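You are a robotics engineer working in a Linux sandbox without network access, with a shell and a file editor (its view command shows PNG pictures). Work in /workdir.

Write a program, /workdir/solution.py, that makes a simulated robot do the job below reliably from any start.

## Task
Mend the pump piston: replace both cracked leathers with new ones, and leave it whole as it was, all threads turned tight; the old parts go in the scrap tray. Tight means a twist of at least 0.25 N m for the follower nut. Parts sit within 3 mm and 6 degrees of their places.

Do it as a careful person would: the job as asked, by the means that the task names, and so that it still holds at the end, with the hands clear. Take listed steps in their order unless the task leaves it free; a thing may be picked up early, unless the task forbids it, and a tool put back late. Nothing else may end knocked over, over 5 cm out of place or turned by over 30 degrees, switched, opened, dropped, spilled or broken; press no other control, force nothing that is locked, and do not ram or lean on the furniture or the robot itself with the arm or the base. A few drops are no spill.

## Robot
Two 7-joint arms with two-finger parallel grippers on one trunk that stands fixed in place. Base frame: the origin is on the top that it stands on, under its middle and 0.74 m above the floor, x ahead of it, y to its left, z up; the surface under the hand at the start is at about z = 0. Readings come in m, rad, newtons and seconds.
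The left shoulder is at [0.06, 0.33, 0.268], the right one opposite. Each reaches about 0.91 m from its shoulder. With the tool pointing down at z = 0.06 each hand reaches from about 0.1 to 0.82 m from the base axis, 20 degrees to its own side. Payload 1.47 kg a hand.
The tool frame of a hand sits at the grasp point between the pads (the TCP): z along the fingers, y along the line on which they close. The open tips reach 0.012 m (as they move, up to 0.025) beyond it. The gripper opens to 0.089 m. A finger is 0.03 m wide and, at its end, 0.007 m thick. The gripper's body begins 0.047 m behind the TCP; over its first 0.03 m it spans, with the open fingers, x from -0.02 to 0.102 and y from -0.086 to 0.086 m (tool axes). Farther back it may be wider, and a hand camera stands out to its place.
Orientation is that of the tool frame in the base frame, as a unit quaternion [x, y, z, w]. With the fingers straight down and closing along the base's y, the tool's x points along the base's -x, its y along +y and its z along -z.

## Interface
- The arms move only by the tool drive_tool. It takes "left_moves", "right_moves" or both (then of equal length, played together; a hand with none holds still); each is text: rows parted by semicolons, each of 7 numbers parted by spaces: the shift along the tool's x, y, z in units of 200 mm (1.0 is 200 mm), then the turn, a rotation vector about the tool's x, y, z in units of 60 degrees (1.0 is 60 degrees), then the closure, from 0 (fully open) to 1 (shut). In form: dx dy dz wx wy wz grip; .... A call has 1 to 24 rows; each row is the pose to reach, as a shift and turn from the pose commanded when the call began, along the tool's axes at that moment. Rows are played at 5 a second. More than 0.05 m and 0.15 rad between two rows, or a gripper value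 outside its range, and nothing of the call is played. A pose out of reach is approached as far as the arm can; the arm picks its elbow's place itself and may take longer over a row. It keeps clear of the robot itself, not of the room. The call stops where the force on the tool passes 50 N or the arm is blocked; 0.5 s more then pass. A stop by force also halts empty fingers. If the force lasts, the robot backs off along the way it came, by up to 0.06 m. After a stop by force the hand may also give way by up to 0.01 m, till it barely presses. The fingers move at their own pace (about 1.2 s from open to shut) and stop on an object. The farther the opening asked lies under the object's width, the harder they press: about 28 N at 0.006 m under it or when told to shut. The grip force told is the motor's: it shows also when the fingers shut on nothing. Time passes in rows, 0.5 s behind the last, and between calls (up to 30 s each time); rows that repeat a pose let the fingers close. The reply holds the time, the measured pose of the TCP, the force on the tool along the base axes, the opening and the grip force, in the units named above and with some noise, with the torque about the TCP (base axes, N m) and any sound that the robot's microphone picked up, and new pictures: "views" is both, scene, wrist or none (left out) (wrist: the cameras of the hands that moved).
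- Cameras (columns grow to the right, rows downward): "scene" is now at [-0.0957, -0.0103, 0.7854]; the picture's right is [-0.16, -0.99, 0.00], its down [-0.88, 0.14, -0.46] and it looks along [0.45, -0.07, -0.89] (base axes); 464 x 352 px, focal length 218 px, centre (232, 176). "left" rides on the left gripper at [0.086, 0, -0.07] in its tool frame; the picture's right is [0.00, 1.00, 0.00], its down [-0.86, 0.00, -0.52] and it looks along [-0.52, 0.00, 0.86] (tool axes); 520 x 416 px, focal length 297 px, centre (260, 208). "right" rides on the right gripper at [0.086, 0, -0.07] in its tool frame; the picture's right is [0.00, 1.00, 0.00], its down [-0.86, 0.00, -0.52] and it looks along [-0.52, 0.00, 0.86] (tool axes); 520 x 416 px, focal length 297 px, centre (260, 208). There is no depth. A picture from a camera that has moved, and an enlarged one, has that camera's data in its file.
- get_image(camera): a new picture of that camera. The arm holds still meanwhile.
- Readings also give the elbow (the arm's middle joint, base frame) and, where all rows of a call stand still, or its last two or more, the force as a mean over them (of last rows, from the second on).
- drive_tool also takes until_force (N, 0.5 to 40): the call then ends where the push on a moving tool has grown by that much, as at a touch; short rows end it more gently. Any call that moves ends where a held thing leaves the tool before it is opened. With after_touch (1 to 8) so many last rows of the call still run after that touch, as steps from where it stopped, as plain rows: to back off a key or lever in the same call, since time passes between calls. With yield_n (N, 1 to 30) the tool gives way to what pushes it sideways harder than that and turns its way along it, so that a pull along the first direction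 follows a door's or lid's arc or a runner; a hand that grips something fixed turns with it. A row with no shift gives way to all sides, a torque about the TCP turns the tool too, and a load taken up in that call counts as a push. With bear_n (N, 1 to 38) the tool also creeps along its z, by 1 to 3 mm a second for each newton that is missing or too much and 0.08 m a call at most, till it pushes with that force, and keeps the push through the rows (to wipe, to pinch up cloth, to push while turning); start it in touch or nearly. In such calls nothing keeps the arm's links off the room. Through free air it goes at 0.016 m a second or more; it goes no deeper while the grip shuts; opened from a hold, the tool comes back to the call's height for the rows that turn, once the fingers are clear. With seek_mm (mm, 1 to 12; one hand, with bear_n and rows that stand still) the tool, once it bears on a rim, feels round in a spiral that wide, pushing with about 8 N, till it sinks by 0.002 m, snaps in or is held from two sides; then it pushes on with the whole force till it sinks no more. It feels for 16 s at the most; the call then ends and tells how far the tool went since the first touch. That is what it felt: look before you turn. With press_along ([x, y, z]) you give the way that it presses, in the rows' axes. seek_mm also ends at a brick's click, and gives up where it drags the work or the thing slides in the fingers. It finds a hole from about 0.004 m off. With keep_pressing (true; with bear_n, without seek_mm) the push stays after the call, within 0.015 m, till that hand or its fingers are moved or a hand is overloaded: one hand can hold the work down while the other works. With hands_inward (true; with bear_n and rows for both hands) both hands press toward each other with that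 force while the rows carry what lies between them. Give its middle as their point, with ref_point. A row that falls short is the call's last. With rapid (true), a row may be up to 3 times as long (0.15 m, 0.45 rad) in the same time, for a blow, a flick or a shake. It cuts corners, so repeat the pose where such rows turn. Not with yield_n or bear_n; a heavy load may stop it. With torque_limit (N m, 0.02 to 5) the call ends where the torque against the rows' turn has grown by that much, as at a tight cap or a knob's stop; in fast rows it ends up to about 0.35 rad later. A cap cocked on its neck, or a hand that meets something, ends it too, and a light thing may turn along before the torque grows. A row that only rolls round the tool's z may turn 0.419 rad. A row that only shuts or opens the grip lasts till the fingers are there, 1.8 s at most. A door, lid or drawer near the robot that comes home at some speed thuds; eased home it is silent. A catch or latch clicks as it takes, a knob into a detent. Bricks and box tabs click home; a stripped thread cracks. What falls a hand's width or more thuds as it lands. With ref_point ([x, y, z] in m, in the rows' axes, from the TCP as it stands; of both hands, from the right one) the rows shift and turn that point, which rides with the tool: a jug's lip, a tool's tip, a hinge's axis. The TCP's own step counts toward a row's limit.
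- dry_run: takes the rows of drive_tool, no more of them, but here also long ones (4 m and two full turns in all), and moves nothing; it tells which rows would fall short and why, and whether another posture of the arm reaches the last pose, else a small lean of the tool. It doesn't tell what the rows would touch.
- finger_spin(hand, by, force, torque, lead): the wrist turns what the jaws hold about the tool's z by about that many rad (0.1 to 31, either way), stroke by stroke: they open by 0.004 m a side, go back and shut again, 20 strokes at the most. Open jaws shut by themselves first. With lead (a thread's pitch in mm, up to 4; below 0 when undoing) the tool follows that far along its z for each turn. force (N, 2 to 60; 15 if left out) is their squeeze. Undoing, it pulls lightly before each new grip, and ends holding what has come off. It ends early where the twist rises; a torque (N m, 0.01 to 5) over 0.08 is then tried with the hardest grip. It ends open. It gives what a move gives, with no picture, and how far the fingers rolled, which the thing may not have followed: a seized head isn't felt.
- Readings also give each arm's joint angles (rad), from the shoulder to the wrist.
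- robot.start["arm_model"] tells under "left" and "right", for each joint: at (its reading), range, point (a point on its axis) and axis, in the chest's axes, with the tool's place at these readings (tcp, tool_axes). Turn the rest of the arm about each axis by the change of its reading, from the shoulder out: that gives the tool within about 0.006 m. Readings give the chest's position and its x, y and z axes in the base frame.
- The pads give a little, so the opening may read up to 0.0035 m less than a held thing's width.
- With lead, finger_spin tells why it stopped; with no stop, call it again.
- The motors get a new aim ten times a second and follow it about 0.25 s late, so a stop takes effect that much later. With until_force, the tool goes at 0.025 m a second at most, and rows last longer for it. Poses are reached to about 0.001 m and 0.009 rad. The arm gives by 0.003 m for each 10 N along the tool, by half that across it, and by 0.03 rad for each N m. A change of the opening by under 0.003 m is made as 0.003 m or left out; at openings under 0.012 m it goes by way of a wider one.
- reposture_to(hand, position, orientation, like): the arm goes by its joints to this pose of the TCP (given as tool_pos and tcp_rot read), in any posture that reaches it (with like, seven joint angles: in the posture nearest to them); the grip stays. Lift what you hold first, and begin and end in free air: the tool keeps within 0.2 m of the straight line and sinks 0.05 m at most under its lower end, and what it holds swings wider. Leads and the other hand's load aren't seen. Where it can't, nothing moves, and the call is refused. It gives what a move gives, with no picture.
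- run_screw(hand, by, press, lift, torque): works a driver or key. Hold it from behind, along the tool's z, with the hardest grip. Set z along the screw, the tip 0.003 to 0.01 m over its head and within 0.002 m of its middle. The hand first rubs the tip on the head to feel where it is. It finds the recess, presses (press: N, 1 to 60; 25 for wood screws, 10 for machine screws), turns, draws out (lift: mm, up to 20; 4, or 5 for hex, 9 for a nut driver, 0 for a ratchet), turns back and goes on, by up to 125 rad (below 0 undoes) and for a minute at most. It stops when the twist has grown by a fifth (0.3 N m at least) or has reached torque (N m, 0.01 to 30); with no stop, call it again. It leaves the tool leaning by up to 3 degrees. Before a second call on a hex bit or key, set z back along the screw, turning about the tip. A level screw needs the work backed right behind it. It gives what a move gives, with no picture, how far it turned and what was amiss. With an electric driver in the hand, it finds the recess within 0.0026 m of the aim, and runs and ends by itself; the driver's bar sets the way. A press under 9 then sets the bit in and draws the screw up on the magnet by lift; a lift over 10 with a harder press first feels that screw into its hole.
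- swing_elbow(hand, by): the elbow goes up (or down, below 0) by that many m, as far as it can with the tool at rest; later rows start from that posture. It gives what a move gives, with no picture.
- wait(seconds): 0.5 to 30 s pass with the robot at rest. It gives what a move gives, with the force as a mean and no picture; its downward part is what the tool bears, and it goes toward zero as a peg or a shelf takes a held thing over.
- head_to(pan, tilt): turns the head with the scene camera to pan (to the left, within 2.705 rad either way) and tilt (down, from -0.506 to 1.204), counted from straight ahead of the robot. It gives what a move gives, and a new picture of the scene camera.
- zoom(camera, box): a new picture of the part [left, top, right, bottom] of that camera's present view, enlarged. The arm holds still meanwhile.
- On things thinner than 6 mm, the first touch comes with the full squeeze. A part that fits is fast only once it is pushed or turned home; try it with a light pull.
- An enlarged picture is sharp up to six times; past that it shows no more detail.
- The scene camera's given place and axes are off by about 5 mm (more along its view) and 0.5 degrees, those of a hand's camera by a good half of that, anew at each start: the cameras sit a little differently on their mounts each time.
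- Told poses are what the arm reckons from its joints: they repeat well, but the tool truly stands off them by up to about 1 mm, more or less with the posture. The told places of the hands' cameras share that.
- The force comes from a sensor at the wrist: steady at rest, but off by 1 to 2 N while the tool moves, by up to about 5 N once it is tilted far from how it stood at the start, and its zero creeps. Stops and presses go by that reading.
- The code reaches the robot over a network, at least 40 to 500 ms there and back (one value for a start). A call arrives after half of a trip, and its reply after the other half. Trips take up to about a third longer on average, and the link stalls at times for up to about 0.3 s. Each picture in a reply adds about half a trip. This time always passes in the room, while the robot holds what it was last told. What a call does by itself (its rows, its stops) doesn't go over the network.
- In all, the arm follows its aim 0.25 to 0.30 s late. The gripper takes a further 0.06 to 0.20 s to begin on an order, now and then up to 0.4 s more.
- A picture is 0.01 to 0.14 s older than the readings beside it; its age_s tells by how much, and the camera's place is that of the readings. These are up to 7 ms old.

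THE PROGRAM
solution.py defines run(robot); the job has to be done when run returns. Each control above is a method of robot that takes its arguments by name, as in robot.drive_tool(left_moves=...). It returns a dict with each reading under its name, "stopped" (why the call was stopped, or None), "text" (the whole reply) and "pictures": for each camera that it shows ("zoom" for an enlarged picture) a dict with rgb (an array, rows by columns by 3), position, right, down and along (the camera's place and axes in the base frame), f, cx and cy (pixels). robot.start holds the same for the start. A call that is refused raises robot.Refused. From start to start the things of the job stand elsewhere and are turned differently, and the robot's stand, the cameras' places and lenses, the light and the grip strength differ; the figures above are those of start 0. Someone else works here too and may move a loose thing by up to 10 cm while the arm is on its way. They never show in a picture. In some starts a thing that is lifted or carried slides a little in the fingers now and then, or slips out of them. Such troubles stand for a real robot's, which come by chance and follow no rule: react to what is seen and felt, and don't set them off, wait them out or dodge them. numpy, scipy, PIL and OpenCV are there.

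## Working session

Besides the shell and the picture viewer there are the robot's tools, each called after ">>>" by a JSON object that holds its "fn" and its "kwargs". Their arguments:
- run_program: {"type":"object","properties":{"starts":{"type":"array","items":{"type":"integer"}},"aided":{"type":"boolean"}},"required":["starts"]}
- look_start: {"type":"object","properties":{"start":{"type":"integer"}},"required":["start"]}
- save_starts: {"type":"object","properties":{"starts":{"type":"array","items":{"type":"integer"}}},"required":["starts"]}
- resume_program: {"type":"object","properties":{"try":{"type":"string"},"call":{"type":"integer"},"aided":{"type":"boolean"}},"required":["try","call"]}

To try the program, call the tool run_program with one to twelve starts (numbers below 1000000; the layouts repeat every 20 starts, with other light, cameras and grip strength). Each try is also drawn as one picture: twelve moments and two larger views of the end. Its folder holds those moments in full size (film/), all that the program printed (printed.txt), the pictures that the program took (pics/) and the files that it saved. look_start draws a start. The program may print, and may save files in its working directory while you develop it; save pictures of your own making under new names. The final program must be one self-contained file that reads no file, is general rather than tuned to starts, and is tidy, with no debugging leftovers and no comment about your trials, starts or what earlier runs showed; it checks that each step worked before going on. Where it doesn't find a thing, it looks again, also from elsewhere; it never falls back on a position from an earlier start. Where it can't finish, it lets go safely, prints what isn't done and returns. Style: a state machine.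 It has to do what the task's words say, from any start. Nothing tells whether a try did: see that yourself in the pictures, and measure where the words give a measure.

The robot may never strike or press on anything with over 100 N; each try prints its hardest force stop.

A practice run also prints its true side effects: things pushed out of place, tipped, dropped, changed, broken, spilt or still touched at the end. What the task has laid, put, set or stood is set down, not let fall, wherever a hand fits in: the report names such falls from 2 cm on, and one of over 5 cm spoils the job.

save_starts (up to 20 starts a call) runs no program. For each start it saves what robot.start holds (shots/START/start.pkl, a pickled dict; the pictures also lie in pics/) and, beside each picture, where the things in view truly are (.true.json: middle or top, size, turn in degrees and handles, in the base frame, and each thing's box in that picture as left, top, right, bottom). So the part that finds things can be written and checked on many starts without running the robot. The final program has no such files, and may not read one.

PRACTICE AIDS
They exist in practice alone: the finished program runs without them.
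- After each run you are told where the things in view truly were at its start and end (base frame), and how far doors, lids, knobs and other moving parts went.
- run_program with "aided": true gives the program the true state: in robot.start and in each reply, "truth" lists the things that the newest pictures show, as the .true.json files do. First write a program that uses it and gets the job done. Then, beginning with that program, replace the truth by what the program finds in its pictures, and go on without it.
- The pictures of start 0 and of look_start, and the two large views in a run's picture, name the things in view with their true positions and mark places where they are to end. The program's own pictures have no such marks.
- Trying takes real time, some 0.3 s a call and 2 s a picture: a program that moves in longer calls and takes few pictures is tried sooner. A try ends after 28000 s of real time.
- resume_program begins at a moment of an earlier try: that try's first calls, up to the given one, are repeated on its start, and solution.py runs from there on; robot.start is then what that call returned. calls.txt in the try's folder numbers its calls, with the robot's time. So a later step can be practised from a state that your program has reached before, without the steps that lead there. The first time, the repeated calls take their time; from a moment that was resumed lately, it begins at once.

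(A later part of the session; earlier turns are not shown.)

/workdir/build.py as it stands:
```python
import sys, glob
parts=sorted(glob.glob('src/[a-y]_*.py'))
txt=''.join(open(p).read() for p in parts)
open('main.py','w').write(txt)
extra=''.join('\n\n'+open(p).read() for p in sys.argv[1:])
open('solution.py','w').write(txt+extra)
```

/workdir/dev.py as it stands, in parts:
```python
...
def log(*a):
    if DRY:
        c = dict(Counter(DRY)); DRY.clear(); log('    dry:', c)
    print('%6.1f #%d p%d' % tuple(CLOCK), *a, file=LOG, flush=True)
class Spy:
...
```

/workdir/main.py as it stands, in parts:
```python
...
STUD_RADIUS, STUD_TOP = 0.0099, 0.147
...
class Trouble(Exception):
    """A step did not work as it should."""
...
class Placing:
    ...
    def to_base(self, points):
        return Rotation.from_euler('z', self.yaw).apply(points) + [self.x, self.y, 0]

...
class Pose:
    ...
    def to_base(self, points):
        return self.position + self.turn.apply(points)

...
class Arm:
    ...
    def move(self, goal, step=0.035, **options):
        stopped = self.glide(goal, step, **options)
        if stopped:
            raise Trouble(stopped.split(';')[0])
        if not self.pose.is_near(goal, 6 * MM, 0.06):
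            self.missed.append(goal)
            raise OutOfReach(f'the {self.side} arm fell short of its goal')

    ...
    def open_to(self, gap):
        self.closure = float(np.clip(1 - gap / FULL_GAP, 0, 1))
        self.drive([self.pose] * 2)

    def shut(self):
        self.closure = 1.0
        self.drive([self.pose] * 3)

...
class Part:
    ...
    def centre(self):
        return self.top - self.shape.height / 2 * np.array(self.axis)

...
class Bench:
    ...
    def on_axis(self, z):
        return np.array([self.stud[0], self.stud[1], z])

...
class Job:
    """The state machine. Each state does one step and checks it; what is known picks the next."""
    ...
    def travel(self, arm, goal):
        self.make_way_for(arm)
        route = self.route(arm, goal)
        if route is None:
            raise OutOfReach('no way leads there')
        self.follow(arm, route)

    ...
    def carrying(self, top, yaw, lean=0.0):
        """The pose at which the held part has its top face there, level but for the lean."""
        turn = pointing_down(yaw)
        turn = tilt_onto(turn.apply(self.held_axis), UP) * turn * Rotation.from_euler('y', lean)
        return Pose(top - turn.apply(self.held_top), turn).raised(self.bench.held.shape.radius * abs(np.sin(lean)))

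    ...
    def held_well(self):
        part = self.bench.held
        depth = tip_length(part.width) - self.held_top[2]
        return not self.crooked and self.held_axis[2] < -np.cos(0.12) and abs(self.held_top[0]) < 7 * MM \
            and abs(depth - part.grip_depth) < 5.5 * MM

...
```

>>> {"fn": "run_program", "kwargs": {"starts": [185,186,187,188,189,190,191,192,193,194,197,198]}}

```text
start 185: the program ran to its end; ended at 729 s after 341 calls; force stops 0; side effects: none; picture: runs/062_start185/film.png
truly, at the start (base frame, m): spacer ring middle [0.28, -0.11, 0.117], turned -90.0 degrees; new leather middle [0.196, 0.059, 0.008], turned -108.0 degrees; new leather middle [0.329, 0.059, 0.008], turned -116.0 degrees; follower nut middle [0.28, -0.11, 0.143], turned -90.0 degrees; cracked leather middle [0.28, -0.11, 0.096], turned -90.0 degrees; cracked leather middle [0.28, -0.11, 0.127], turned -90.0 degrees; scrap tray top [0.29, -0.36, 0.004], turned -93.0 degrees; leaflet middle [0.592, -0.067, 0.133], turned -92.0 degrees; scrap tray middle [0.29, -0.36, 0.014], turned -93.0 degrees
truly, at the end (base frame, m): spacer ring middle [0.28, -0.11, 0.117], turned -84.0 degrees; new leather middle [0.281, -0.11, 0.127], turned -148.0 degrees; new leather middle [0.28, -0.11, 0.096], turned -117.0 degrees; follower nut middle [0.28, -0.11, 0.143], turned -127.0 degrees; cracked leather middle [0.288, -0.393, 0.012], turned -88.0 degrees; cracked leather middle [0.292, -0.322, 0.012], turned -88.0 degrees; scrap tray top [0.29, -0.36, 0.004], turned -93.0 degrees
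thread_on: stopped in row 7 (right hand): the held thing left the tool
The piston is mended and the nut is tight.

start 186: the program ran to its end; ended at 755 s after 293 calls; force stops 0; side effects: none; picture: runs/062_start186/film.png
truly, at the start (base frame, m): spacer ring middle [0.332, 0.149, 0.117], turned -135.0 degrees; new leather middle [0.265, 0.078, 0.008], turned -149.0 degrees; new leather middle [0.436, 0.227, 0.008], turned 92.0 degrees; follower nut middle [0.332, 0.149, 0.143], turned -135.0 degrees; cracked leather middle [0.332, 0.149, 0.096], turned -135.0 degrees; cracked leather middle [0.332, 0.149, 0.127], turned -135.0 degrees; scrap tray top [0.163, -0.035, 0.004], turned -138.0 degrees; leaflet middle [0.583, 0.033, 0.133], turned -129.0 degrees
truly, at the end (base frame, m): spacer ring middle [0.332, 0.149, 0.117], turned -131.0 degrees; new leather middle [0.332, 0.149, 0.127], turned 74.0 degrees; new leather middle [0.332, 0.148, 0.096], turned 105.0 degrees; follower nut middle [0.332, 0.149, 0.143], turned -5.0 degrees; cracked leather middle [0.137, -0.058, 0.012], turned -178.0 degrees; cracked leather middle [0.191, -0.009, 0.012], turned -179.0 degrees; scrap tray top [0.163, -0.035, 0.004], turned -138.0 degrees
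lay_aside: stopped in row 7 (right hand): the held thing left the tool
The piston is mended and the nut is tight.

start 187: the program ran to its end; ended at 628 s after 274 calls; force stops 0; side effects: none; picture: runs/062_start187/film.png
truly, at the start (base frame, m): new leather middle [0.327, 0.094, 0.008], turned 120.0 degrees; new leather middle [0.167, -0.073, 0.008], turned -7.0 degrees; follower nut middle [0.28, -0.11, 0.143], turned -90.0 degrees; cracked leather middle [0.28, -0.11, 0.096], turned -90.0 degrees; cracked leather middle [0.28, -0.11, 0.127], turned -90.0 degrees; scrap tray top [0.29, -0.36, 0.004], turned -93.0 degrees; scrap tray middle [0.29, -0.36, 0.014], turned -93.0 degrees; leaflet middle [0.515, -0.208, 0.133], turned -90.0 degrees
truly, at the end (base frame, m): spacer ring middle [0.28, -0.11, 0.117], turned -75.0 degrees; new leather middle [0.28, -0.11, 0.127], turned 119.0 degrees; new leather middle [0.28, -0.109, 0.096], turned 9.0 degrees; follower nut middle [0.28, -0.11, 0.143], turned -122.0 degrees; cracked leather middle [0.288, -0.394, 0.012], turned -81.0 degrees; cracked leather middle [0.292, -0.322, 0.012], turned -84.0 degrees; scrap tray top [0.29, -0.36, 0.004], turned -93.0 degrees
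fetch: the lower new leather has moved
The piston is mended and the nut is tight.

start 188: the program ran to its end; ended at 664 s after 316 calls; force stops 0; side effects: none; picture: runs/062_start188/film.png
truly, at the start (base frame, m): new leather middle [0.322, -0.042, 0.008], turned -12.0 degrees; new leather middle [0.338, 0.138, 0.008], turned 86.0 degrees; follower nut middle [0.23, -0.06, 0.143], turned -90.0 degrees; cracked leather middle [0.23, -0.06, 0.096], turned -90.0 degrees; cracked leather middle [0.23, -0.06, 0.127], turned -90.0 degrees; scrap tray top [0.24, -0.31, 0.004], turned -93.0 degrees; leaflet middle [0.511, 0.006, 0.133], turned -85.0 degrees; scrap tray middle [0.24, -0.31, 0.014], turned -93.0 degrees
truly, at the end (base frame, m): spacer ring middle [0.23, -0.059, 0.117], turned -80.0 degrees; new leather middle [0.23, -0.06, 0.127], turned 32.0 degrees; new leather middle [0.231, -0.06, 0.096], turned 25.0 degrees; follower nut middle [0.23, -0.06, 0.143], turned -167.0 degrees; cracked leather middle [0.239, -0.34, 0.012], turned -88.0 degrees; cracked leather middle [0.24, -0.268, 0.012], turned -89.0 degrees; scrap tray top [0.24, -0.31, 0.004], turned -93.0 degrees
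fetch: the spacer has left the fingers
The piston is mended and the nut is tight.

start 189: the program ran to its end; ended at 586 s after 287 calls; force stops 0; side effects: none; picture: runs/062_start189/film.png
truly, at the start (base frame, m): new leather middle [0.317, 0.104, 0.008], turned -11.0 degrees; new leather middle [0.218, 0.19, 0.008], turned -93.0 degrees; follower nut middle [0.23, -0.06, 0.143], turned -90.0 degrees; cracked leather middle [0.23, -0.06, 0.096], turned -90.0 degrees; cracked leather middle [0.23, -0.06, 0.127], turned -90.0 degrees; scrap tray top [0.24, -0.31, 0.004], turned -93.0 degrees; leaflet middle [0.556, -0.083, 0.133], turned -84.0 degrees; scrap tray middle [0.24, -0.31, 0.014], turned -93.0 degrees
truly, at the end (base frame, m): spacer ring middle [0.23, -0.06, 0.117], turned -90.0 degrees; new leather middle [0.231, -0.06, 0.096], turned -13.0 degrees; new leather middle [0.23, -0.06, 0.127], turned -94.0 degrees; follower nut middle [0.23, -0.06, 0.143], turned 11.0 degrees; cracked leather middle [0.239, -0.343, 0.012], turned -88.0 degrees; cracked leather middle [0.242, -0.27, 0.012], turned -88.0 degrees; scrap tray top [0.24, -0.31, 0.004], turned -93.0 degrees
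The piston is mended and the nut is tight.

start 190: the program ran to its end; ended at 562 s after 309 calls; force stops 0; side effects: none; picture: runs/062_start190/film.png
truly, at the start (base frame, m): new leather middle [0.289, 0.272, 0.008], turned -67.0 degrees; new leather middle [0.342, 0.006, 0.008], turned -139.0 degrees; follower nut middle [0.23, -0.06, 0.143], turned -90.0 degrees; cracked leather middle [0.23, -0.06, 0.096], turned -90.0 degrees; cracked leather middle [0.23, -0.06, 0.127], turned -90.0 degrees; scrap tray top [0.24, -0.31, 0.004], turned -93.0 degrees; leaflet middle [0.528, -0.131, 0.133], turned -97.0 degrees; scrap tray middle [0.24, -0.31, 0.014], turned -93.0 degrees
truly, at the end (base frame, m): spacer ring middle [0.23, -0.059, 0.117], turned -90.0 degrees; new leather middle [0.23, -0.059, 0.096], turned -70.0 degrees; new leather middle [0.231, -0.06, 0.127], turned -145.0 degrees; follower nut middle [0.23, -0.06, 0.143], turned -169.0 degrees; cracked leather middle [0.239, -0.342, 0.012], turned -88.0 degrees; cracked leather middle [0.243, -0.272, 0.012], turned -88.0 degrees; scrap tray top [0.24, -0.31, 0.004], turned -93.0 degrees
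The piston is mended and the nut is tight.

start 191: the program ran to its end; ended at 565 s after 269 calls; force stops 0; side effects: none; picture: runs/062_start191/film.png
truly, at the start (base frame, m): new leather middle [0.317, 0.088, 0.008], turned -166.0 degrees; new leather middle [0.171, 0.143, 0.008], turned -66.0 degrees; follower nut middle [0.23, -0.06, 0.143], turned -90.0 degrees; cracked leather middle [0.23, -0.06, 0.096], turned -90.0 degrees; cracked leather middle [0.23, -0.06, 0.127], turned -90.0 degrees; scrap tray top [0.24, -0.31, 0.004], turned -93.0 degrees; leaflet middle [0.534, -0.078, 0.133], turned -81.0 degrees; scrap tray middle [0.24, -0.31, 0.014], turned -93.0 degrees
truly, at the end (base frame, m): new leather middle [0.23, -0.06, 0.127], turned -168.0 degrees; new leather middle [0.23, -0.06, 0.096], turned -68.0 degrees; follower nut middle [0.23, -0.06, 0.143], turned -169.0 degrees; cracked leather middle [0.239, -0.341, 0.012], turned -89.0 degrees; cracked leather middle [0.242, -0.271, 0.012], turned -88.0 degrees; scrap tray top [0.24, -0.31, 0.004], turned -93.0 degrees
The piston is mended and the nut is tight.

start 192: the program ran to its end; ended at 673 s after 309 calls; force stops 0; side effects: none; picture: runs/062_start192/film.png
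truly, at the start (base frame, m): spacer ring middle [0.23, -0.06, 0.117], turned -90.0 degrees; new leather middle [0.341, -0.115, 0.008], turned -136.0 degrees; new leather middle [0.186, 0.091, 0.008], turned -129.0 degrees; follower nut middle [0.23, -0.06, 0.143], turned -90.0 degrees; cracked leather middle [0.23, -0.06, 0.096], turned -90.0 degrees; cracked leather middle [0.23, -0.06, 0.127], turned -90.0 degrees; scrap tray top [0.24, -0.31, 0.004], turned -93.0 degrees; leaflet middle [0.531, -0.015, 0.133], turned -92.0 degrees; scrap tray middle [0.24, -0.31, 0.014], turned -93.0 degrees
truly, at the end (base frame, m): spacer ring middle [0.23, -0.059, 0.117], turned -90.0 degrees; new leather middle [0.231, -0.06, 0.127], turned -138.0 degrees; new leather middle [0.23, -0.059, 0.096], turned -130.0 degrees; follower nut middle [0.23, -0.06, 0.143], turned -171.0 degrees; cracked leather middle [0.239, -0.343, 0.012], turned -88.0 degrees; cracked leather middle [0.242, -0.27, 0.012], turned -88.0 degrees; scrap tray top [0.24, -0.31, 0.004], turned -93.0 degrees
fetch: the follower nut has moved
The piston is mended and the nut is tight.

start 193: the program ran to its end; ended at 1085 s after 477 calls; force stops 0; side effects: piston nut on the floor; picture: runs/062_start193/film.png
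truly, at the start (base frame, m): new leather middle [0.194, 0.067, 0.008], turned 133.0 degrees; new leather middle [0.323, 0.074, 0.008], turned 3.0 degrees; follower nut middle [0.23, -0.06, 0.143], turned -90.0 degrees; cracked leather middle [0.23, -0.06, 0.096], turned -90.0 degrees; cracked leather middle [0.23, -0.06, 0.127], turned -90.0 degrees; scrap tray top [0.24, -0.31, 0.004], turned -93.0 degrees; leaflet middle [0.544, -0.174, 0.133], turned -78.0 degrees; scrap tray middle [0.24, -0.31, 0.014], turned -93.0 degrees
truly, at the end (base frame, m): new leather middle [0.194, 0.067, 0.008], turned 133.0 degrees; new leather middle [0.323, 0.074, 0.008], turned 3.0 degrees; follower nut middle [0.715, -1.714, -0.72], turned -111.0 degrees; cracked leather middle [0.23, -0.06, 0.096], turned -90.0 degrees; cracked leather middle [0.23, -0.06, 0.127], turned -90.0 degrees; scrap tray top [0.24, -0.31, 0.004], turned -93.0 degrees
lay_aside: stopped in row 5 (right hand): the held thing left the tool
search: the follower nut is not found
search: the follower nut is not found
search: the follower nut is not found
search: the follower nut is not found
search: the follower nut is not found
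search: the follower nut is not found
search: the follower nut is not found
search: the follower nut is not found
Not done: the lower cracked leather is not in the scrap tray; the upper cracked leather is not in the scrap tray; the lower new leather is not on the piston; the upper new leather is not on the piston; the follower nut is not on the piston; the nut is not turned tight.

start 194: the program ran to its end; ended at 699 s after 288 calls; force stops 0; side effects: none; picture: runs/062_start194/film.png
truly, at the start (base frame, m): spacer ring middle [0.28, -0.11, 0.117], turned -90.0 degrees; new leather middle [0.11, -0.002, 0.008], turned -5.0 degrees; new leather middle [0.266, 0.233, 0.008], turned 69.0 degrees; follower nut middle [0.28, -0.11, 0.143], turned -90.0 degrees; cracked leather middle [0.28, -0.11, 0.096], turned -90.0 degrees; cracked leather middle [0.28, -0.11, 0.127], turned -90.0 degrees; scrap tray top [0.29, -0.36, 0.004], turned -93.0 degrees; leaflet middle [0.554, -0.045, 0.133], turned -95.0 degrees; scrap tray middle [0.29, -0.36, 0.014], turned -93.0 degrees
truly, at the end (base frame, m): spacer ring middle [0.28, -0.11, 0.117], turned -86.0 degrees; new leather middle [0.28, -0.11, 0.127], turned 8.0 degrees; new leather middle [0.281, -0.11, 0.096], turned 76.0 degrees; follower nut middle [0.28, -0.11, 0.143], turned -144.0 degrees; cracked leather middle [0.29, -0.394, 0.012], turned -88.0 degrees; cracked leather middle [0.295, -0.324, 0.012], turned -79.0 degrees; scrap tray top [0.29, -0.36, 0.004], turned -93.0 degrees
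thread_on: stopped in row 5 (right hand): the held thing left the tool
The piston is mended and the nut is tight.

start 197: the program ran to its end; ended at 600 s after 298 calls; force stops 0; side effects: none; picture: runs/062_start197/film.png
truly, at the start (base frame, m): new leather middle [0.072, 0.189, 0.008], turned 151.0 degrees; new leather middle [0.27, 0.202, 0.008], turned 142.0 degrees; follower nut middle [0.18, 0.09, 0.143], turned -90.0 degrees; cracked leather middle [0.18, 0.09, 0.096], turned -90.0 degrees; cracked leather middle [0.18, 0.09, 0.127], turned -90.0 degrees; scrap tray top [0.19, -0.16, 0.004], turned -93.0 degrees; leaflet middle [0.506, -0.041, 0.133], turned -85.0 degrees
truly, at the end (base frame, m): new leather middle [0.18, 0.09, 0.096], turned -76.0 degrees; new leather middle [0.18, 0.09, 0.127], turned 141.0 degrees; follower nut middle [0.18, 0.09, 0.143], turned 33.0 degrees; cracked leather middle [0.188, -0.191, 0.012], turned -89.0 degrees; cracked leather middle [0.192, -0.12, 0.012], turned -88.0 degrees; scrap tray top [0.19, -0.16, 0.004], turned -93.0 degrees
The piston is mended and the nut is tight.

start 198: the program ran to its end; ended at 643 s after 264 calls; force stops 0; side effects: none; picture: runs/062_start198/film.png
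truly, at the start (base frame, m): spacer ring middle [0.28, -0.21, 0.117], turned -90.0 degrees; new leather middle [0.107, 0.033, 0.008], turned -26.0 degrees; new leather middle [0.312, 0.0, 0.008], turned -159.0 degrees; follower nut middle [0.28, -0.21, 0.143], turned -90.0 degrees; cracked leather middle [0.28, -0.21, 0.096], turned -90.0 degrees; cracked leather middle [0.28, -0.21, 0.127], turned -90.0 degrees; scrap tray top [0.29, -0.46, 0.004], turned -93.0 degrees; scrap tray middle [0.29, -0.46, 0.014], turned -93.0 degrees; leaflet middle [0.472, -0.266, 0.133], turned -89.0 degrees
truly, at the end (base frame, m): spacer ring middle [0.28, -0.21, 0.117], turned -134.0 degrees; new leather middle [0.28, -0.21, 0.127], turned -12.0 degrees; new leather middle [0.28, -0.209, 0.096], turned -161.0 degrees; follower nut middle [0.28, -0.21, 0.143], turned -127.0 degrees; cracked leather middle [0.288, -0.493, 0.012], turned -88.0 degrees; cracked leather middle [0.292, -0.42, 0.012], turned -88.0 degrees; scrap tray top [0.29, -0.46, 0.004], turned -93.0 degrees
The piston is mended and the nut is tight.
```

View /workdir/runs/062_start193/film.png

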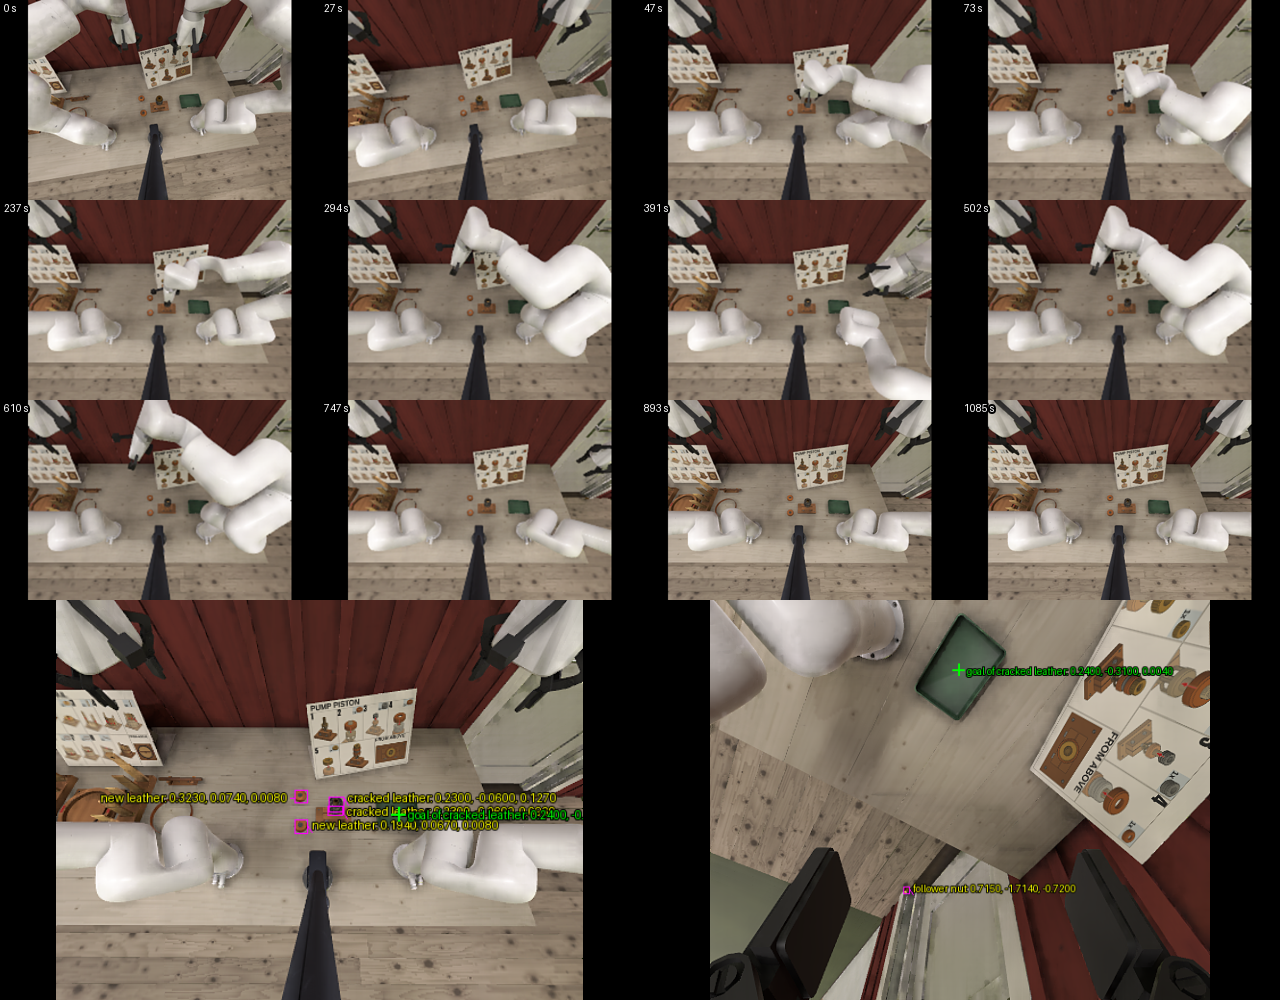

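```bash
cd /workdir && sed -n 40,66p runs/062_start193/calls.txt; ls runs/062_start193/pics | grep png | head -20; ls runs/062_start193 runs/062_start193/film; grep -n "lay_aside" -A3 runs/061_start173/log.txt | head -8 | cut -c1-220
```

```text
40 142.6 s zoom
41 144.4 s drive_tool
42 149.1 s drive_tool
43 150.3 s drive_tool
44 151.4 s drive_tool
45 152.5 s drive_tool
46 153.7 s drive_tool
47 224.9 s finger_spin
48 225.3 s zoom
49 227.3 s drive_tool
50 232.6 s drive_tool
51 234.9 s drive_tool
52 237.1 s drive_tool
53 238.6 s drive_tool
54 239.9 s drive_tool
55 241.2 s drive_tool
56 241.6 s zoom
57 242.7 s dry_run
58 244.3 s drive_tool
59 245.9 s drive_tool
60 248.2 s drive_tool
61 248.6 s dry_run
62 250.9 s drive_tool
63 253.2 s drive_tool
64 255.1 s drive_tool
65 255.5 s get_image
66 256.9 s drive_tool
000_left.png
000_right.png
000_scene.png
013_scene.png
014_zoom.png
023_right.png
024_zoom.png
028_zoom.png
033_zoom.png
037_zoom.png
052_zoom.png
062_zoom.png
071_zoom.png
081_right.png
085_scene.png
086_zoom.png
087_zoom.png
088_zoom.png
089_zoom.png
095_right.png
runs/062_start193:
calls.txt
film
film.png
pics
printed.txt
solution.py

runs/062_start193/film:
00_0s.png
01_27s.png
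02_47s.png
03_73s.png
04_237s.png
05_294s.png
06_391s.png
07_502s.png
08_610s.png
09_747s.png
10_893s.png
11_1085s.png
22: 208.9 #47 p9 STATE lay_aside follower nut [ 2.2 -1.  -0.9  2.5 -0.8  1.5 -3. ]
23- 208.9 #48 p9    plan right yaw -90 lean 0.0 via [[0.23, -0.06, 0.22], [0.343, -0.125, 0.22], [0.343, -0.125, 0.097]]
24- 218.7 #53 p11       fit s0.91 d [0.01 0.28 0.27] col [-0.42  0.13  0.52]
25- 218.7 #53 p11    measure_held [ 0.1446  0.0111 10.6943] tilt -1.0 base [ 0.3416 -0.1254  0.0611] gap 0.0419 F [-0.2  0.2 -1.2]
--
47: 287.3 #122 p18 STATE lay_aside spacer [ 0.4 -0.6  0.5  2.5  0.3  1.2 -0.8]
48- 287.3 #123 p18    plan right yaw -90 lean 0.0 via [[0.23, -0.06, 0.22], [0.23, 0.161, 0.22], [0.23, 0.161, 0.1]]
49- 293.4 #127 p20       fit s0.67 d [-0.01  0.04  0.04] col [-0.04 -0.09 -0.09]
```

```bash
cd /workdir && cat sl.py; python3 sl.py 0{30..58} 061 2>&1 | cut -c1-150 | grep -v "moved 0.00[0-9] axis z 1" | tail -50;  python3 sl.py 0{30..58} 061 2>&1 | wc -l
```

```text
from off import *
import re
G['log']=lambda *a:None
n=0
for d in sorted(sum((glob.glob('runs/'+a+'*') for a in sys.argv[1:]),[])):
    try: L=open(d+'/log.txt').read().split('\n')
    except OSError: continue
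    if 'STATE survey' not in L[0]: continue
    n+=1; run=d[5:]; ev=None; st=''
    for l in L:
        w=l.split()
        if 'STATE' in l and 'recover' not in l and 'search' not in l: 
            if ev: print(ev); ev=None
            st=' '.join(l.split('STATE ')[1].split('[')[0].split())
        if 'TROUBLE' in l and ('left the' in l): ev=f'{run} {st}:'; first=True
        if ev and 'STATE recover' in l and first:
            job=state(run,int(w[1][1:])); p=job.holder.pose.position; ev+=f' hand {np.round(p,3)} dstud {np.linalg.norm(p[:2]-job.bench.stud[:2]):.3f}'; first=False
        if ev and 'sight_on_piston True' in l: ev+=' ON STUD'
        m=re.search(r'find_tumbled True at \[.*?\] \[(.*?)\] axis \[(.*?)\] ?(\w*)',l)
        if ev and m:
            q=np.array(m.group(1).split(),float); ev+=f' -> z {q[2]:.3f} moved {np.linalg.norm(q[:2]-p[:2]):.3f} axis z {m.group(2).split()[2]} {m.group(3)}'
    if ev: print(ev)
print(n,'runs')
041_start100 thread_on upper new leather: hand [0.211 0.09  0.22 ] dstud 0.193 -> z 0.011 moved 0.002 axis z 0.99 
041_start101 lay_aside follower nut: hand [ 0.183 -0.136  0.22 ] dstud 0.101 -> z 0.008 moved 0.019 axis z 1. 
041_start101 lay_aside follower nut: hand [ 0.154 -0.14   0.22 ] dstud 0.129 -> z 0.011 moved 0.006 axis z 0.99 
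041_start103 thread_on spacer: hand [ 0.164 -0.157  0.194] dstud 0.130 -> z 0.014 moved 0.076 axis z 1. 
041_start105 unscrew: hand [ 0.28  -0.11   0.221] dstud 0.001 -> z 0.022 moved 0.366 axis z 0.42 
043_start113 unscrew: hand [ 0.23  -0.061  0.182] dstud 0.001 ON STUD
043_start118 fetch lower new leather: hand [ 0.31  -0.001  0.066] dstud 0.211 -> z 0.008 moved 0.014 axis z 1. 
052_start125 thread_on upper new leather: hand [ 0.29  -0.076  0.219] dstud 0.036 -> z 0.008 moved 0.146 axis z 1. 
052_start132 lay_aside spacer: hand [0.276 0.109 0.22 ] dstud 0.175 -> z 0.018 moved 0.066 axis z 0.98 
053_start136 pull_off: hand [ 0.23  -0.06   0.176] dstud 0.001 ON STUD
053_start137 thread_on lower new leather: hand [0.162 0.106 0.22 ] dstud 0.024
056_start143 thread_on follower nut: hand [ 0.241 -0.058  0.22 ] dstud 0.048 -> z 0.009 moved 0.056 axis z 1. 
056_start143 thread_on follower nut: hand [ 0.201 -0.018  0.2  ] dstud 0.105 -> z 0.008 moved 0.076 axis z 1. 
058_start158 unscrew: hand [ 0.28  -0.21   0.221] dstud 0.000 ON STUD
058_start169 thread_on follower nut: hand [ 0.356 -0.094  0.205] dstud 0.131 -> z 0.008 moved 0.013 axis z 1. 
061_start172 unscrew: hand [ 0.23 -0.06  0.22] dstud 0.000 ON STUD
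96 runs
36
```

```bash
cd /workdir && cat > x2.py <<'E'
def run(robot):
    job = Job(Spy(robot))
    rng = np.random.default_rng(int(abs(robot.start['right_tool_pos'][0]) * 1e7 + abs(robot.start['left_tool_pos'][1]) * 1e5 + np.asarray(robot.start['pictures']['scene']['rgb']).sum()) % 2**31)
    bench = job.bench
    nut = bench.nut
    count = [0]
    pending = []
    def drop():
        arm = job.holder
        if arm is not job.arm or not job.held_well():
            return job.lay_aside
        count[0] += 1
        gap = (0.008, 0.045)[count[0] % 2]
        d = rng.uniform(0.004, 0.075); a = rng.uniform(-np.pi, np.pi)
        place = bench.on_axis(STUD_TOP + gap + 0.016) + bench.plate.to_base([d * np.cos(a), d * np.sin(a), 0]) - bench.plate.to_base([0, 0, 0])
        job.travel(arm, job.carrying(np.append(place[:2], 0.21), job.home_yaw))
        arm.move(job.carrying(place, job.home_yaw))
        pending[:] = [gap, d, a, place]
        arm.open_to(0.06); arm.shut()
        job.robot.wait(seconds=4)
        raise Trouble('dropped %d' % count[0])
    def next_state():
        if job.arm is None: return job.survey
        if not job.calibrated: return job.calibrate
        if pending and not nut.missing:
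            gap, d, a, place = pending
            log('RESULT %.3f %.3f %.0f' % (gap, d, np.degrees(a)), '%.3f' % np.linalg.norm(nut.centre[:2] - place[:2]), 'stud' if nut in bench.stack else 'axisz %.2f z %.3f' % (np.array(nut.axis)[2], nut.centre[2]))
            pending.clear()
        if count[0] >= 16 and not pending: return None
        if bench.held: return drop
        if nut.missing: return job.search
        return job.unscrew if nut in bench.stack else job.fetch
    job.next_state = next_state
    job.wanted = lambda: nut
    job.finish = lambda: None
    global MOST_REPEATS
    MOST_REPEATS = 3
    try: job.run()
    except Exception: log(traceback.format_exc())
    if pending: log('RESULT %.3f %.3f %.0f' % (pending[0], pending[1], np.degrees(pending[2])), '9.000 lost')
    log('END')
E
python3 build.py dev.py x2.py
```

```text
(no output)
```

>>> {"fn": "run_program", "kwargs": {"starts": [100,101,102,103,104,105,108,109,110,111,112,113], "aided": true}}

```text
start 100: the program ran to its end; ended at 0 s after 0 calls; force stops 0; side effects: none; picture: runs/063_start100/film.png
truly, at the start (base frame, m): spacer ring middle [0.276, -0.092, 0.117], turned -45.0 degrees; new leather middle [0.211, 0.091, 0.008], turned -125.0 degrees; new leather middle [0.143, 0.022, 0.008], turned 151.0 degrees; follower nut middle [0.276, -0.092, 0.143], turned -45.0 degrees; cracked leather middle [0.276, -0.092, 0.096], turned -45.0 degrees; cracked leather middle [0.276, -0.092, 0.127], turned -45.0 degrees; scrap tray top [0.46, -0.262, 0.004], turned -48.0 degrees; leaflet middle [0.501, 0.016, 0.133], turned -47.0 degrees; scrap tray middle [0.46, -0.262, 0.014], turned -48.0 degrees
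truly, at the end (base frame, m): spacer ring middle [0.276, -0.092, 0.117], turned -45.0 degrees; new leather middle [0.211, 0.091, 0.008], turned -125.0 degrees; new leather middle [0.143, 0.022, 0.008], turned 151.0 degrees; follower nut middle [0.276, -0.092, 0.143], turned -45.0 degrees; cracked leather middle [0.276, -0.092, 0.096], turned -45.0 degrees; cracked leather middle [0.276, -0.092, 0.127], turned -45.0 degrees; scrap tray top [0.46, -0.262, 0.004], turned -48.0 degrees; leaflet middle [0.501, 0.016, 0.133], turned -47.0 degrees; scrap tray middle [0.46, -0.262, 0.014], turned -48.0 degrees

start 101: the program ran to its end; ended at 0 s after 0 calls; force stops 0; side effects: none; picture: runs/063_start101/film.png
truly, at the start (base frame, m): spacer ring middle [0.28, -0.11, 0.117], turned -90.0 degrees; new leather middle [0.317, 0.162, 0.008], turned 152.0 degrees; new leather middle [0.336, -0.004, 0.008], turned 84.0 degrees; follower nut middle [0.28, -0.11, 0.143], turned -90.0 degrees; cracked leather middle [0.28, -0.11, 0.096], turned -90.0 degrees; cracked leather middle [0.28, -0.11, 0.127], turned -90.0 degrees; scrap tray top [0.29, -0.36, 0.004], turned -93.0 degrees; leaflet middle [0.532, -0.033, 0.133], turned -99.0 degrees; scrap tray middle [0.29, -0.36, 0.014], turned -93.0 degrees
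truly, at the end (base frame, m): spacer ring middle [0.28, -0.11, 0.117], turned -90.0 degrees; new leather middle [0.317, 0.162, 0.008], turned 152.0 degrees; new leather middle [0.336, -0.004, 0.008], turned 84.0 degrees; follower nut middle [0.28, -0.11, 0.143], turned -90.0 degrees; cracked leather middle [0.28, -0.11, 0.096], turned -90.0 degrees; cracked leather middle [0.28, -0.11, 0.127], turned -90.0 degrees; scrap tray top [0.29, -0.36, 0.004], turned -93.0 degrees; leaflet middle [0.532, -0.033, 0.133], turned -99.0 degrees; scrap tray middle [0.29, -0.36, 0.014], turned -93.0 degrees

start 102: the program ran to its end; ended at 0 s after 0 calls; force stops 0; side effects: none; picture: runs/063_start102/film.png
truly, at the start (base frame, m): spacer ring middle [0.28, -0.11, 0.117], turned -90.0 degrees; new leather middle [0.21, 0.155, 0.008], turned -79.0 degrees; new leather middle [0.334, 0.134, 0.008], turned 43.0 degrees; follower nut middle [0.28, -0.11, 0.143], turned -90.0 degrees; cracked leather middle [0.28, -0.11, 0.096], turned -90.0 degrees; cracked leather middle [0.28, -0.11, 0.127], turned -90.0 degrees; scrap tray top [0.29, -0.36, 0.004], turned -93.0 degrees; leaflet middle [0.523, 0.014, 0.133], turned -87.0 degrees; scrap tray middle [0.29, -0.36, 0.014], turned -93.0 degrees
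truly, at the end (base frame, m): spacer ring middle [0.28, -0.11, 0.117], turned -90.0 degrees; new leather middle [0.21, 0.155, 0.008], turned -79.0 degrees; new leather middle [0.334, 0.134, 0.008], turned 43.0 degrees; follower nut middle [0.28, -0.11, 0.143], turned -90.0 degrees; cracked leather middle [0.28, -0.11, 0.096], turned -90.0 degrees; cracked leather middle [0.28, -0.11, 0.127], turned -90.0 degrees; scrap tray top [0.29, -0.36, 0.004], turned -93.0 degrees; leaflet middle [0.523, 0.014, 0.133], turned -87.0 degrees; scrap tray middle [0.29, -0.36, 0.014], turned -93.0 degrees

start 103: the program ran to its end; ended at 0 s after 0 calls; force stops 0; side effects: none; picture: runs/063_start103/film.png
truly, at the start (base frame, m): spacer ring middle [0.276, -0.092, 0.117], turned -45.0 degrees; new leather middle [0.191, 0.091, 0.008], turned -48.0 degrees; new leather middle [0.277, 0.014, 0.008], turned 145.0 degrees; follower nut middle [0.276, -0.092, 0.143], turned -45.0 degrees; cracked leather middle [0.276, -0.092, 0.096], turned -45.0 degrees; cracked leather middle [0.276, -0.092, 0.127], turned -45.0 degrees; scrap tray top [0.46, -0.262, 0.004], turned -48.0 degrees; leaflet middle [0.501, 0.043, 0.133], turned -40.0 degrees; scrap tray middle [0.46, -0.262, 0.014], turned -48.0 degrees
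truly, at the end (base frame, m): spacer ring middle [0.276, -0.092, 0.117], turned -45.0 degrees; new leather middle [0.191, 0.091, 0.008], turned -48.0 degrees; new leather middle [0.277, 0.014, 0.008], turned 145.0 degrees; follower nut middle [0.276, -0.092, 0.143], turned -45.0 degrees; cracked leather middle [0.276, -0.092, 0.096], turned -45.0 degrees; cracked leather middle [0.276, -0.092, 0.127], turned -45.0 degrees; scrap tray top [0.46, -0.262, 0.004], turned -48.0 degrees; leaflet middle [0.501, 0.043, 0.133], turned -40.0 degrees; scrap tray middle [0.46, -0.262, 0.014], turned -48.0 degrees

start 104: the program ran to its end; ended at 0 s after 0 calls; force stops 0; side effects: none; picture: runs/063_start104/film.png
truly, at the start (base frame, m): spacer ring middle [0.28, -0.11, 0.117], turned -90.0 degrees; new leather middle [0.221, 0.025, 0.008], turned 76.0 degrees; new leather middle [0.228, 0.216, 0.008], turned -147.0 degrees; follower nut middle [0.28, -0.11, 0.143], turned -90.0 degrees; cracked leather middle [0.28, -0.11, 0.096], turned -90.0 degrees; cracked leather middle [0.28, -0.11, 0.127], turned -90.0 degrees; scrap tray top [0.29, -0.36, 0.004], turned -93.0 degrees; leaflet middle [0.548, -0.047, 0.133], turned -103.0 degrees; scrap tray middle [0.29, -0.36, 0.014], turned -93.0 degrees
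truly, at the end (base frame, m): spacer ring middle [0.28, -0.11, 0.117], turned -90.0 degrees; new leather middle [0.221, 0.025, 0.008], turned 76.0 degrees; new leather middle [0.228, 0.216, 0.008], turned -147.0 degrees; follower nut middle [0.28, -0.11, 0.143], turned -90.0 degrees; cracked leather middle [0.28, -0.11, 0.096], turned -90.0 degrees; cracked leather middle [0.28, -0.11, 0.127], turned -90.0 degrees; scrap tray top [0.29, -0.36, 0.004], turned -93.0 degrees; leaflet middle [0.548, -0.047, 0.133], turned -103.0 degrees; scrap tray middle [0.29, -0.36, 0.014], turned -93.0 degrees

start 105: the program ran to its end; ended at 0 s after 0 calls; force stops 0; side effects: none; picture: runs/063_start105/film.png
truly, at the start (base frame, m): spacer ring middle [0.28, -0.11, 0.117], turned -90.0 degrees; new leather middle [0.196, 0.059, 0.008], turned -108.0 degrees; new leather middle [0.329, 0.059, 0.008], turned -116.0 degrees; follower nut middle [0.28, -0.11, 0.143], turned -90.0 degrees; cracked leather middle [0.28, -0.11, 0.096], turned -90.0 degrees; cracked leather middle [0.28, -0.11, 0.127], turned -90.0 degrees; scrap tray top [0.29, -0.36, 0.004], turned -93.0 degrees; scrap tray middle [0.29, -0.36, 0.014], turned -93.0 degrees; leaflet middle [0.592, -0.067, 0.133], turned -92.0 degrees
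truly, at the end (base frame, m): spacer ring middle [0.28, -0.11, 0.117], turned -90.0 degrees; new leather middle [0.196, 0.059, 0.008], turned -108.0 degrees; new leather middle [0.329, 0.059, 0.008], turned -116.0 degrees; follower nut middle [0.28, -0.11, 0.143], turned -90.0 degrees; cracked leather middle [0.28, -0.11, 0.096], turned -90.0 degrees; cracked leather middle [0.28, -0.11, 0.127], turned -90.0 degrees; scrap tray top [0.29, -0.36, 0.004], turned -93.0 degrees; scrap tray middle [0.29, -0.36, 0.014], turned -93.0 degrees; leaflet middle [0.592, -0.067, 0.133], turned -92.0 degrees

start 108: the program ran to its end; ended at 0 s after 0 calls; force stops 0; side effects: none; picture: runs/063_start108/film.png
truly, at the start (base frame, m): spacer ring middle [0.23, -0.06, 0.117], turned -90.0 degrees; new leather middle [0.322, -0.042, 0.008], turned -12.0 degrees; new leather middle [0.338, 0.138, 0.008], turned 86.0 degrees; follower nut middle [0.23, -0.06, 0.143], turned -90.0 degrees; cracked leather middle [0.23, -0.06, 0.096], turned -90.0 degrees; cracked leather middle [0.23, -0.06, 0.127], turned -90.0 degrees; scrap tray top [0.24, -0.31, 0.004], turned -93.0 degrees; leaflet middle [0.511, 0.006, 0.133], turned -85.0 degrees; scrap tray middle [0.24, -0.31, 0.014], turned -93.0 degrees
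truly, at the end (base frame, m): spacer ring middle [0.23, -0.06, 0.117], turned -90.0 degrees; new leather middle [0.322, -0.042, 0.008], turned -12.0 degrees; new leather middle [0.338, 0.138, 0.008], turned 86.0 degrees; follower nut middle [0.23, -0.06, 0.143], turned -90.0 degrees; cracked leather middle [0.23, -0.06, 0.096], turned -90.0 degrees; cracked leather middle [0.23, -0.06, 0.127], turned -90.0 degrees; scrap tray top [0.24, -0.31, 0.004], turned -93.0 degrees; leaflet middle [0.511, 0.006, 0.133], turned -85.0 degrees; scrap tray middle [0.24, -0.31, 0.014], turned -93.0 degrees

start 109: the program ran to its end; ended at 0 s after 0 calls; force stops 0; side effects: none; picture: runs/063_start109/film.png
truly, at the start (base frame, m): new leather middle [0.317, 0.104, 0.008], turned -11.0 degrees; new leather middle [0.218, 0.19, 0.008], turned -93.0 degrees; follower nut middle [0.23, -0.06, 0.143], turned -90.0 degrees; cracked leather middle [0.23, -0.06, 0.096], turned -90.0 degrees; cracked leather middle [0.23, -0.06, 0.127], turned -90.0 degrees; scrap tray top [0.24, -0.31, 0.004], turned -93.0 degrees; leaflet middle [0.556, -0.083, 0.133], turned -84.0 degrees; scrap tray middle [0.24, -0.31, 0.014], turned -93.0 degrees
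truly, at the end (base frame, m): new leather middle [0.317, 0.104, 0.008], turned -11.0 degrees; new leather middle [0.218, 0.19, 0.008], turned -93.0 degrees; follower nut middle [0.23, -0.06, 0.143], turned -90.0 degrees; cracked leather middle [0.23, -0.06, 0.096], turned -90.0 degrees; cracked leather middle [0.23, -0.06, 0.127], turned -90.0 degrees; scrap tray top [0.24, -0.31, 0.004], turned -93.0 degrees; leaflet middle [0.556, -0.083, 0.133], turned -84.0 degrees; scrap tray middle [0.24, -0.31, 0.014], turned -93.0 degrees

start 110: the program ran to its end; ended at 0 s after 0 calls; force stops 0; side effects: none; picture: runs/063_start110/film.png
truly, at the start (base frame, m): new leather middle [0.289, 0.272, 0.008], turned -67.0 degrees; new leather middle [0.342, 0.006, 0.008], turned -139.0 degrees; follower nut middle [0.23, -0.06, 0.143], turned -90.0 degrees; cracked leather middle [0.23, -0.06, 0.096], turned -90.0 degrees; cracked leather middle [0.23, -0.06, 0.127], turned -90.0 degrees; scrap tray top [0.24, -0.31, 0.004], turned -93.0 degrees; leaflet middle [0.528, -0.131, 0.133], turned -97.0 degrees; scrap tray middle [0.24, -0.31, 0.014], turned -93.0 degrees
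truly, at the end (base frame, m): new leather middle [0.289, 0.272, 0.008], turned -67.0 degrees; new leather middle [0.342, 0.006, 0.008], turned -139.0 degrees; follower nut middle [0.23, -0.06, 0.143], turned -90.0 degrees; cracked leather middle [0.23, -0.06, 0.096], turned -90.0 degrees; cracked leather middle [0.23, -0.06, 0.127], turned -90.0 degrees; scrap tray top [0.24, -0.31, 0.004], turned -93.0 degrees; leaflet middle [0.528, -0.131, 0.133], turned -97.0 degrees; scrap tray middle [0.24, -0.31, 0.014], turned -93.0 degrees

start 111: the program ran to its end; ended at 0 s after 0 calls; force stops 0; side effects: none; picture: runs/063_start111/film.png
truly, at the start (base frame, m): new leather middle [0.317, 0.088, 0.008], turned -166.0 degrees; new leather middle [0.171, 0.143, 0.008], turned -66.0 degrees; follower nut middle [0.23, -0.06, 0.143], turned -90.0 degrees; cracked leather middle [0.23, -0.06, 0.096], turned -90.0 degrees; cracked leather middle [0.23, -0.06, 0.127], turned -90.0 degrees; scrap tray top [0.24, -0.31, 0.004], turned -93.0 degrees; leaflet middle [0.534, -0.078, 0.133], turned -81.0 degrees; scrap tray middle [0.24, -0.31, 0.014], turned -93.0 degrees
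truly, at the end (base frame, m): new leather middle [0.317, 0.088, 0.008], turned -166.0 degrees; new leather middle [0.171, 0.143, 0.008], turned -66.0 degrees; follower nut middle [0.23, -0.06, 0.143], turned -90.0 degrees; cracked leather middle [0.23, -0.06, 0.096], turned -90.0 degrees; cracked leather middle [0.23, -0.06, 0.127], turned -90.0 degrees; scrap tray top [0.24, -0.31, 0.004], turned -93.0 degrees; leaflet middle [0.534, -0.078, 0.133], turned -81.0 degrees; scrap tray middle [0.24, -0.31, 0.014], turned -93.0 degrees

start 112: the program ran to its end; ended at 0 s after 0 calls; force stops 0; side effects: none; picture: runs/063_start112/film.png
truly, at the start (base frame, m): spacer ring middle [0.23, -0.06, 0.117], turned -90.0 degrees; new leather middle [0.341, -0.115, 0.008], turned -136.0 degrees; new leather middle [0.186, 0.091, 0.008], turned -129.0 degrees; follower nut middle [0.23, -0.06, 0.143], turned -90.0 degrees; cracked leather middle [0.23, -0.06, 0.096], turned -90.0 degrees; cracked leather middle [0.23, -0.06, 0.127], turned -90.0 degrees; scrap tray top [0.24, -0.31, 0.004], turned -93.0 degrees; leaflet middle [0.531, -0.015, 0.133], turned -92.0 degrees; scrap tray middle [0.24, -0.31, 0.014], turned -93.0 degrees
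truly, at the end (base frame, m): spacer ring middle [0.23, -0.06, 0.117], turned -90.0 degrees; new leather middle [0.341, -0.115, 0.008], turned -136.0 degrees; new leather middle [0.186, 0.091, 0.008], turned -129.0 degrees; follower nut middle [0.23, -0.06, 0.143], turned -90.0 degrees; cracked leather middle [0.23, -0.06, 0.096], turned -90.0 degrees; cracked leather middle [0.23, -0.06, 0.127], turned -90.0 degrees; scrap tray top [0.24, -0.31, 0.004], turned -93.0 degrees; leaflet middle [0.531, -0.015, 0.133], turned -92.0 degrees; scrap tray middle [0.24, -0.31, 0.014], turned -93.0 degrees

start 113: the program ran to its end; ended at 0 s after 0 calls; force stops 0; side effects: none; picture: runs/063_start113/film.png
truly, at the start (base frame, m): new leather middle [0.194, 0.067, 0.008], turned 133.0 degrees; new leather middle [0.323, 0.074, 0.008], turned 3.0 degrees; follower nut middle [0.23, -0.06, 0.143], turned -90.0 degrees; cracked leather middle [0.23, -0.06, 0.096], turned -90.0 degrees; cracked leather middle [0.23, -0.06, 0.127], turned -90.0 degrees; scrap tray top [0.24, -0.31, 0.004], turned -93.0 degrees; leaflet middle [0.544, -0.174, 0.133], turned -78.0 degrees; scrap tray middle [0.24, -0.31, 0.014], turned -93.0 degrees
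truly, at the end (base frame, m): new leather middle [0.194, 0.067, 0.008], turned 133.0 degrees; new leather middle [0.323, 0.074, 0.008], turned 3.0 degrees; follower nut middle [0.23, -0.06, 0.143], turned -90.0 degrees; cracked leather middle [0.23, -0.06, 0.096], turned -90.0 degrees; cracked leather middle [0.23, -0.06, 0.127], turned -90.0 degrees; scrap tray top [0.24, -0.31, 0.004], turned -93.0 degrees; leaflet middle [0.544, -0.174, 0.133], turned -78.0 degrees; scrap tray middle [0.24, -0.31, 0.014], turned -93.0 degrees
```

```bash
cd /workdir && cp final_a.py solution.py; grep -h RESULT runs/063*/log.txt | sed 's/.*RESULT //' | sort -k1,1 -k2,2n | awk '{printf "%s; ", $0} END {print ""}'
```

```text
(no output)
```

```bash
cd /workdir && cat runs/063_start100/log.txt | tail -12 | cut -c1-200
```

```text
  File "solution.py", line 1068, in run
    state = state() or self.next_state()
            ~~~~~^^
  File "solution.py", line 1759, in w
    if before: save_state(self)
               ~~~~~~~~~~^^^^^^
  File "solution.py", line 1744, in save_state
    with open('state_%d.pkl' % CLOCK[1], 'wb') as f: Saver(f).dump((job, list(CLOCK)))
                                                     ~~~~~~~~~~~~~^^^^^^^^^^^^^^^^^^^^
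AttributeError: Can't get local object 'run.<locals>.next_state'

   0.0 #0 p0 END
```

```bash
cd /workdir && sed -i 's/^def run(robot):/def save_state(job): pass\ndef run(robot):/' x2.py && python3 build.py dev.py x2.py
```

```text
(no output)
```

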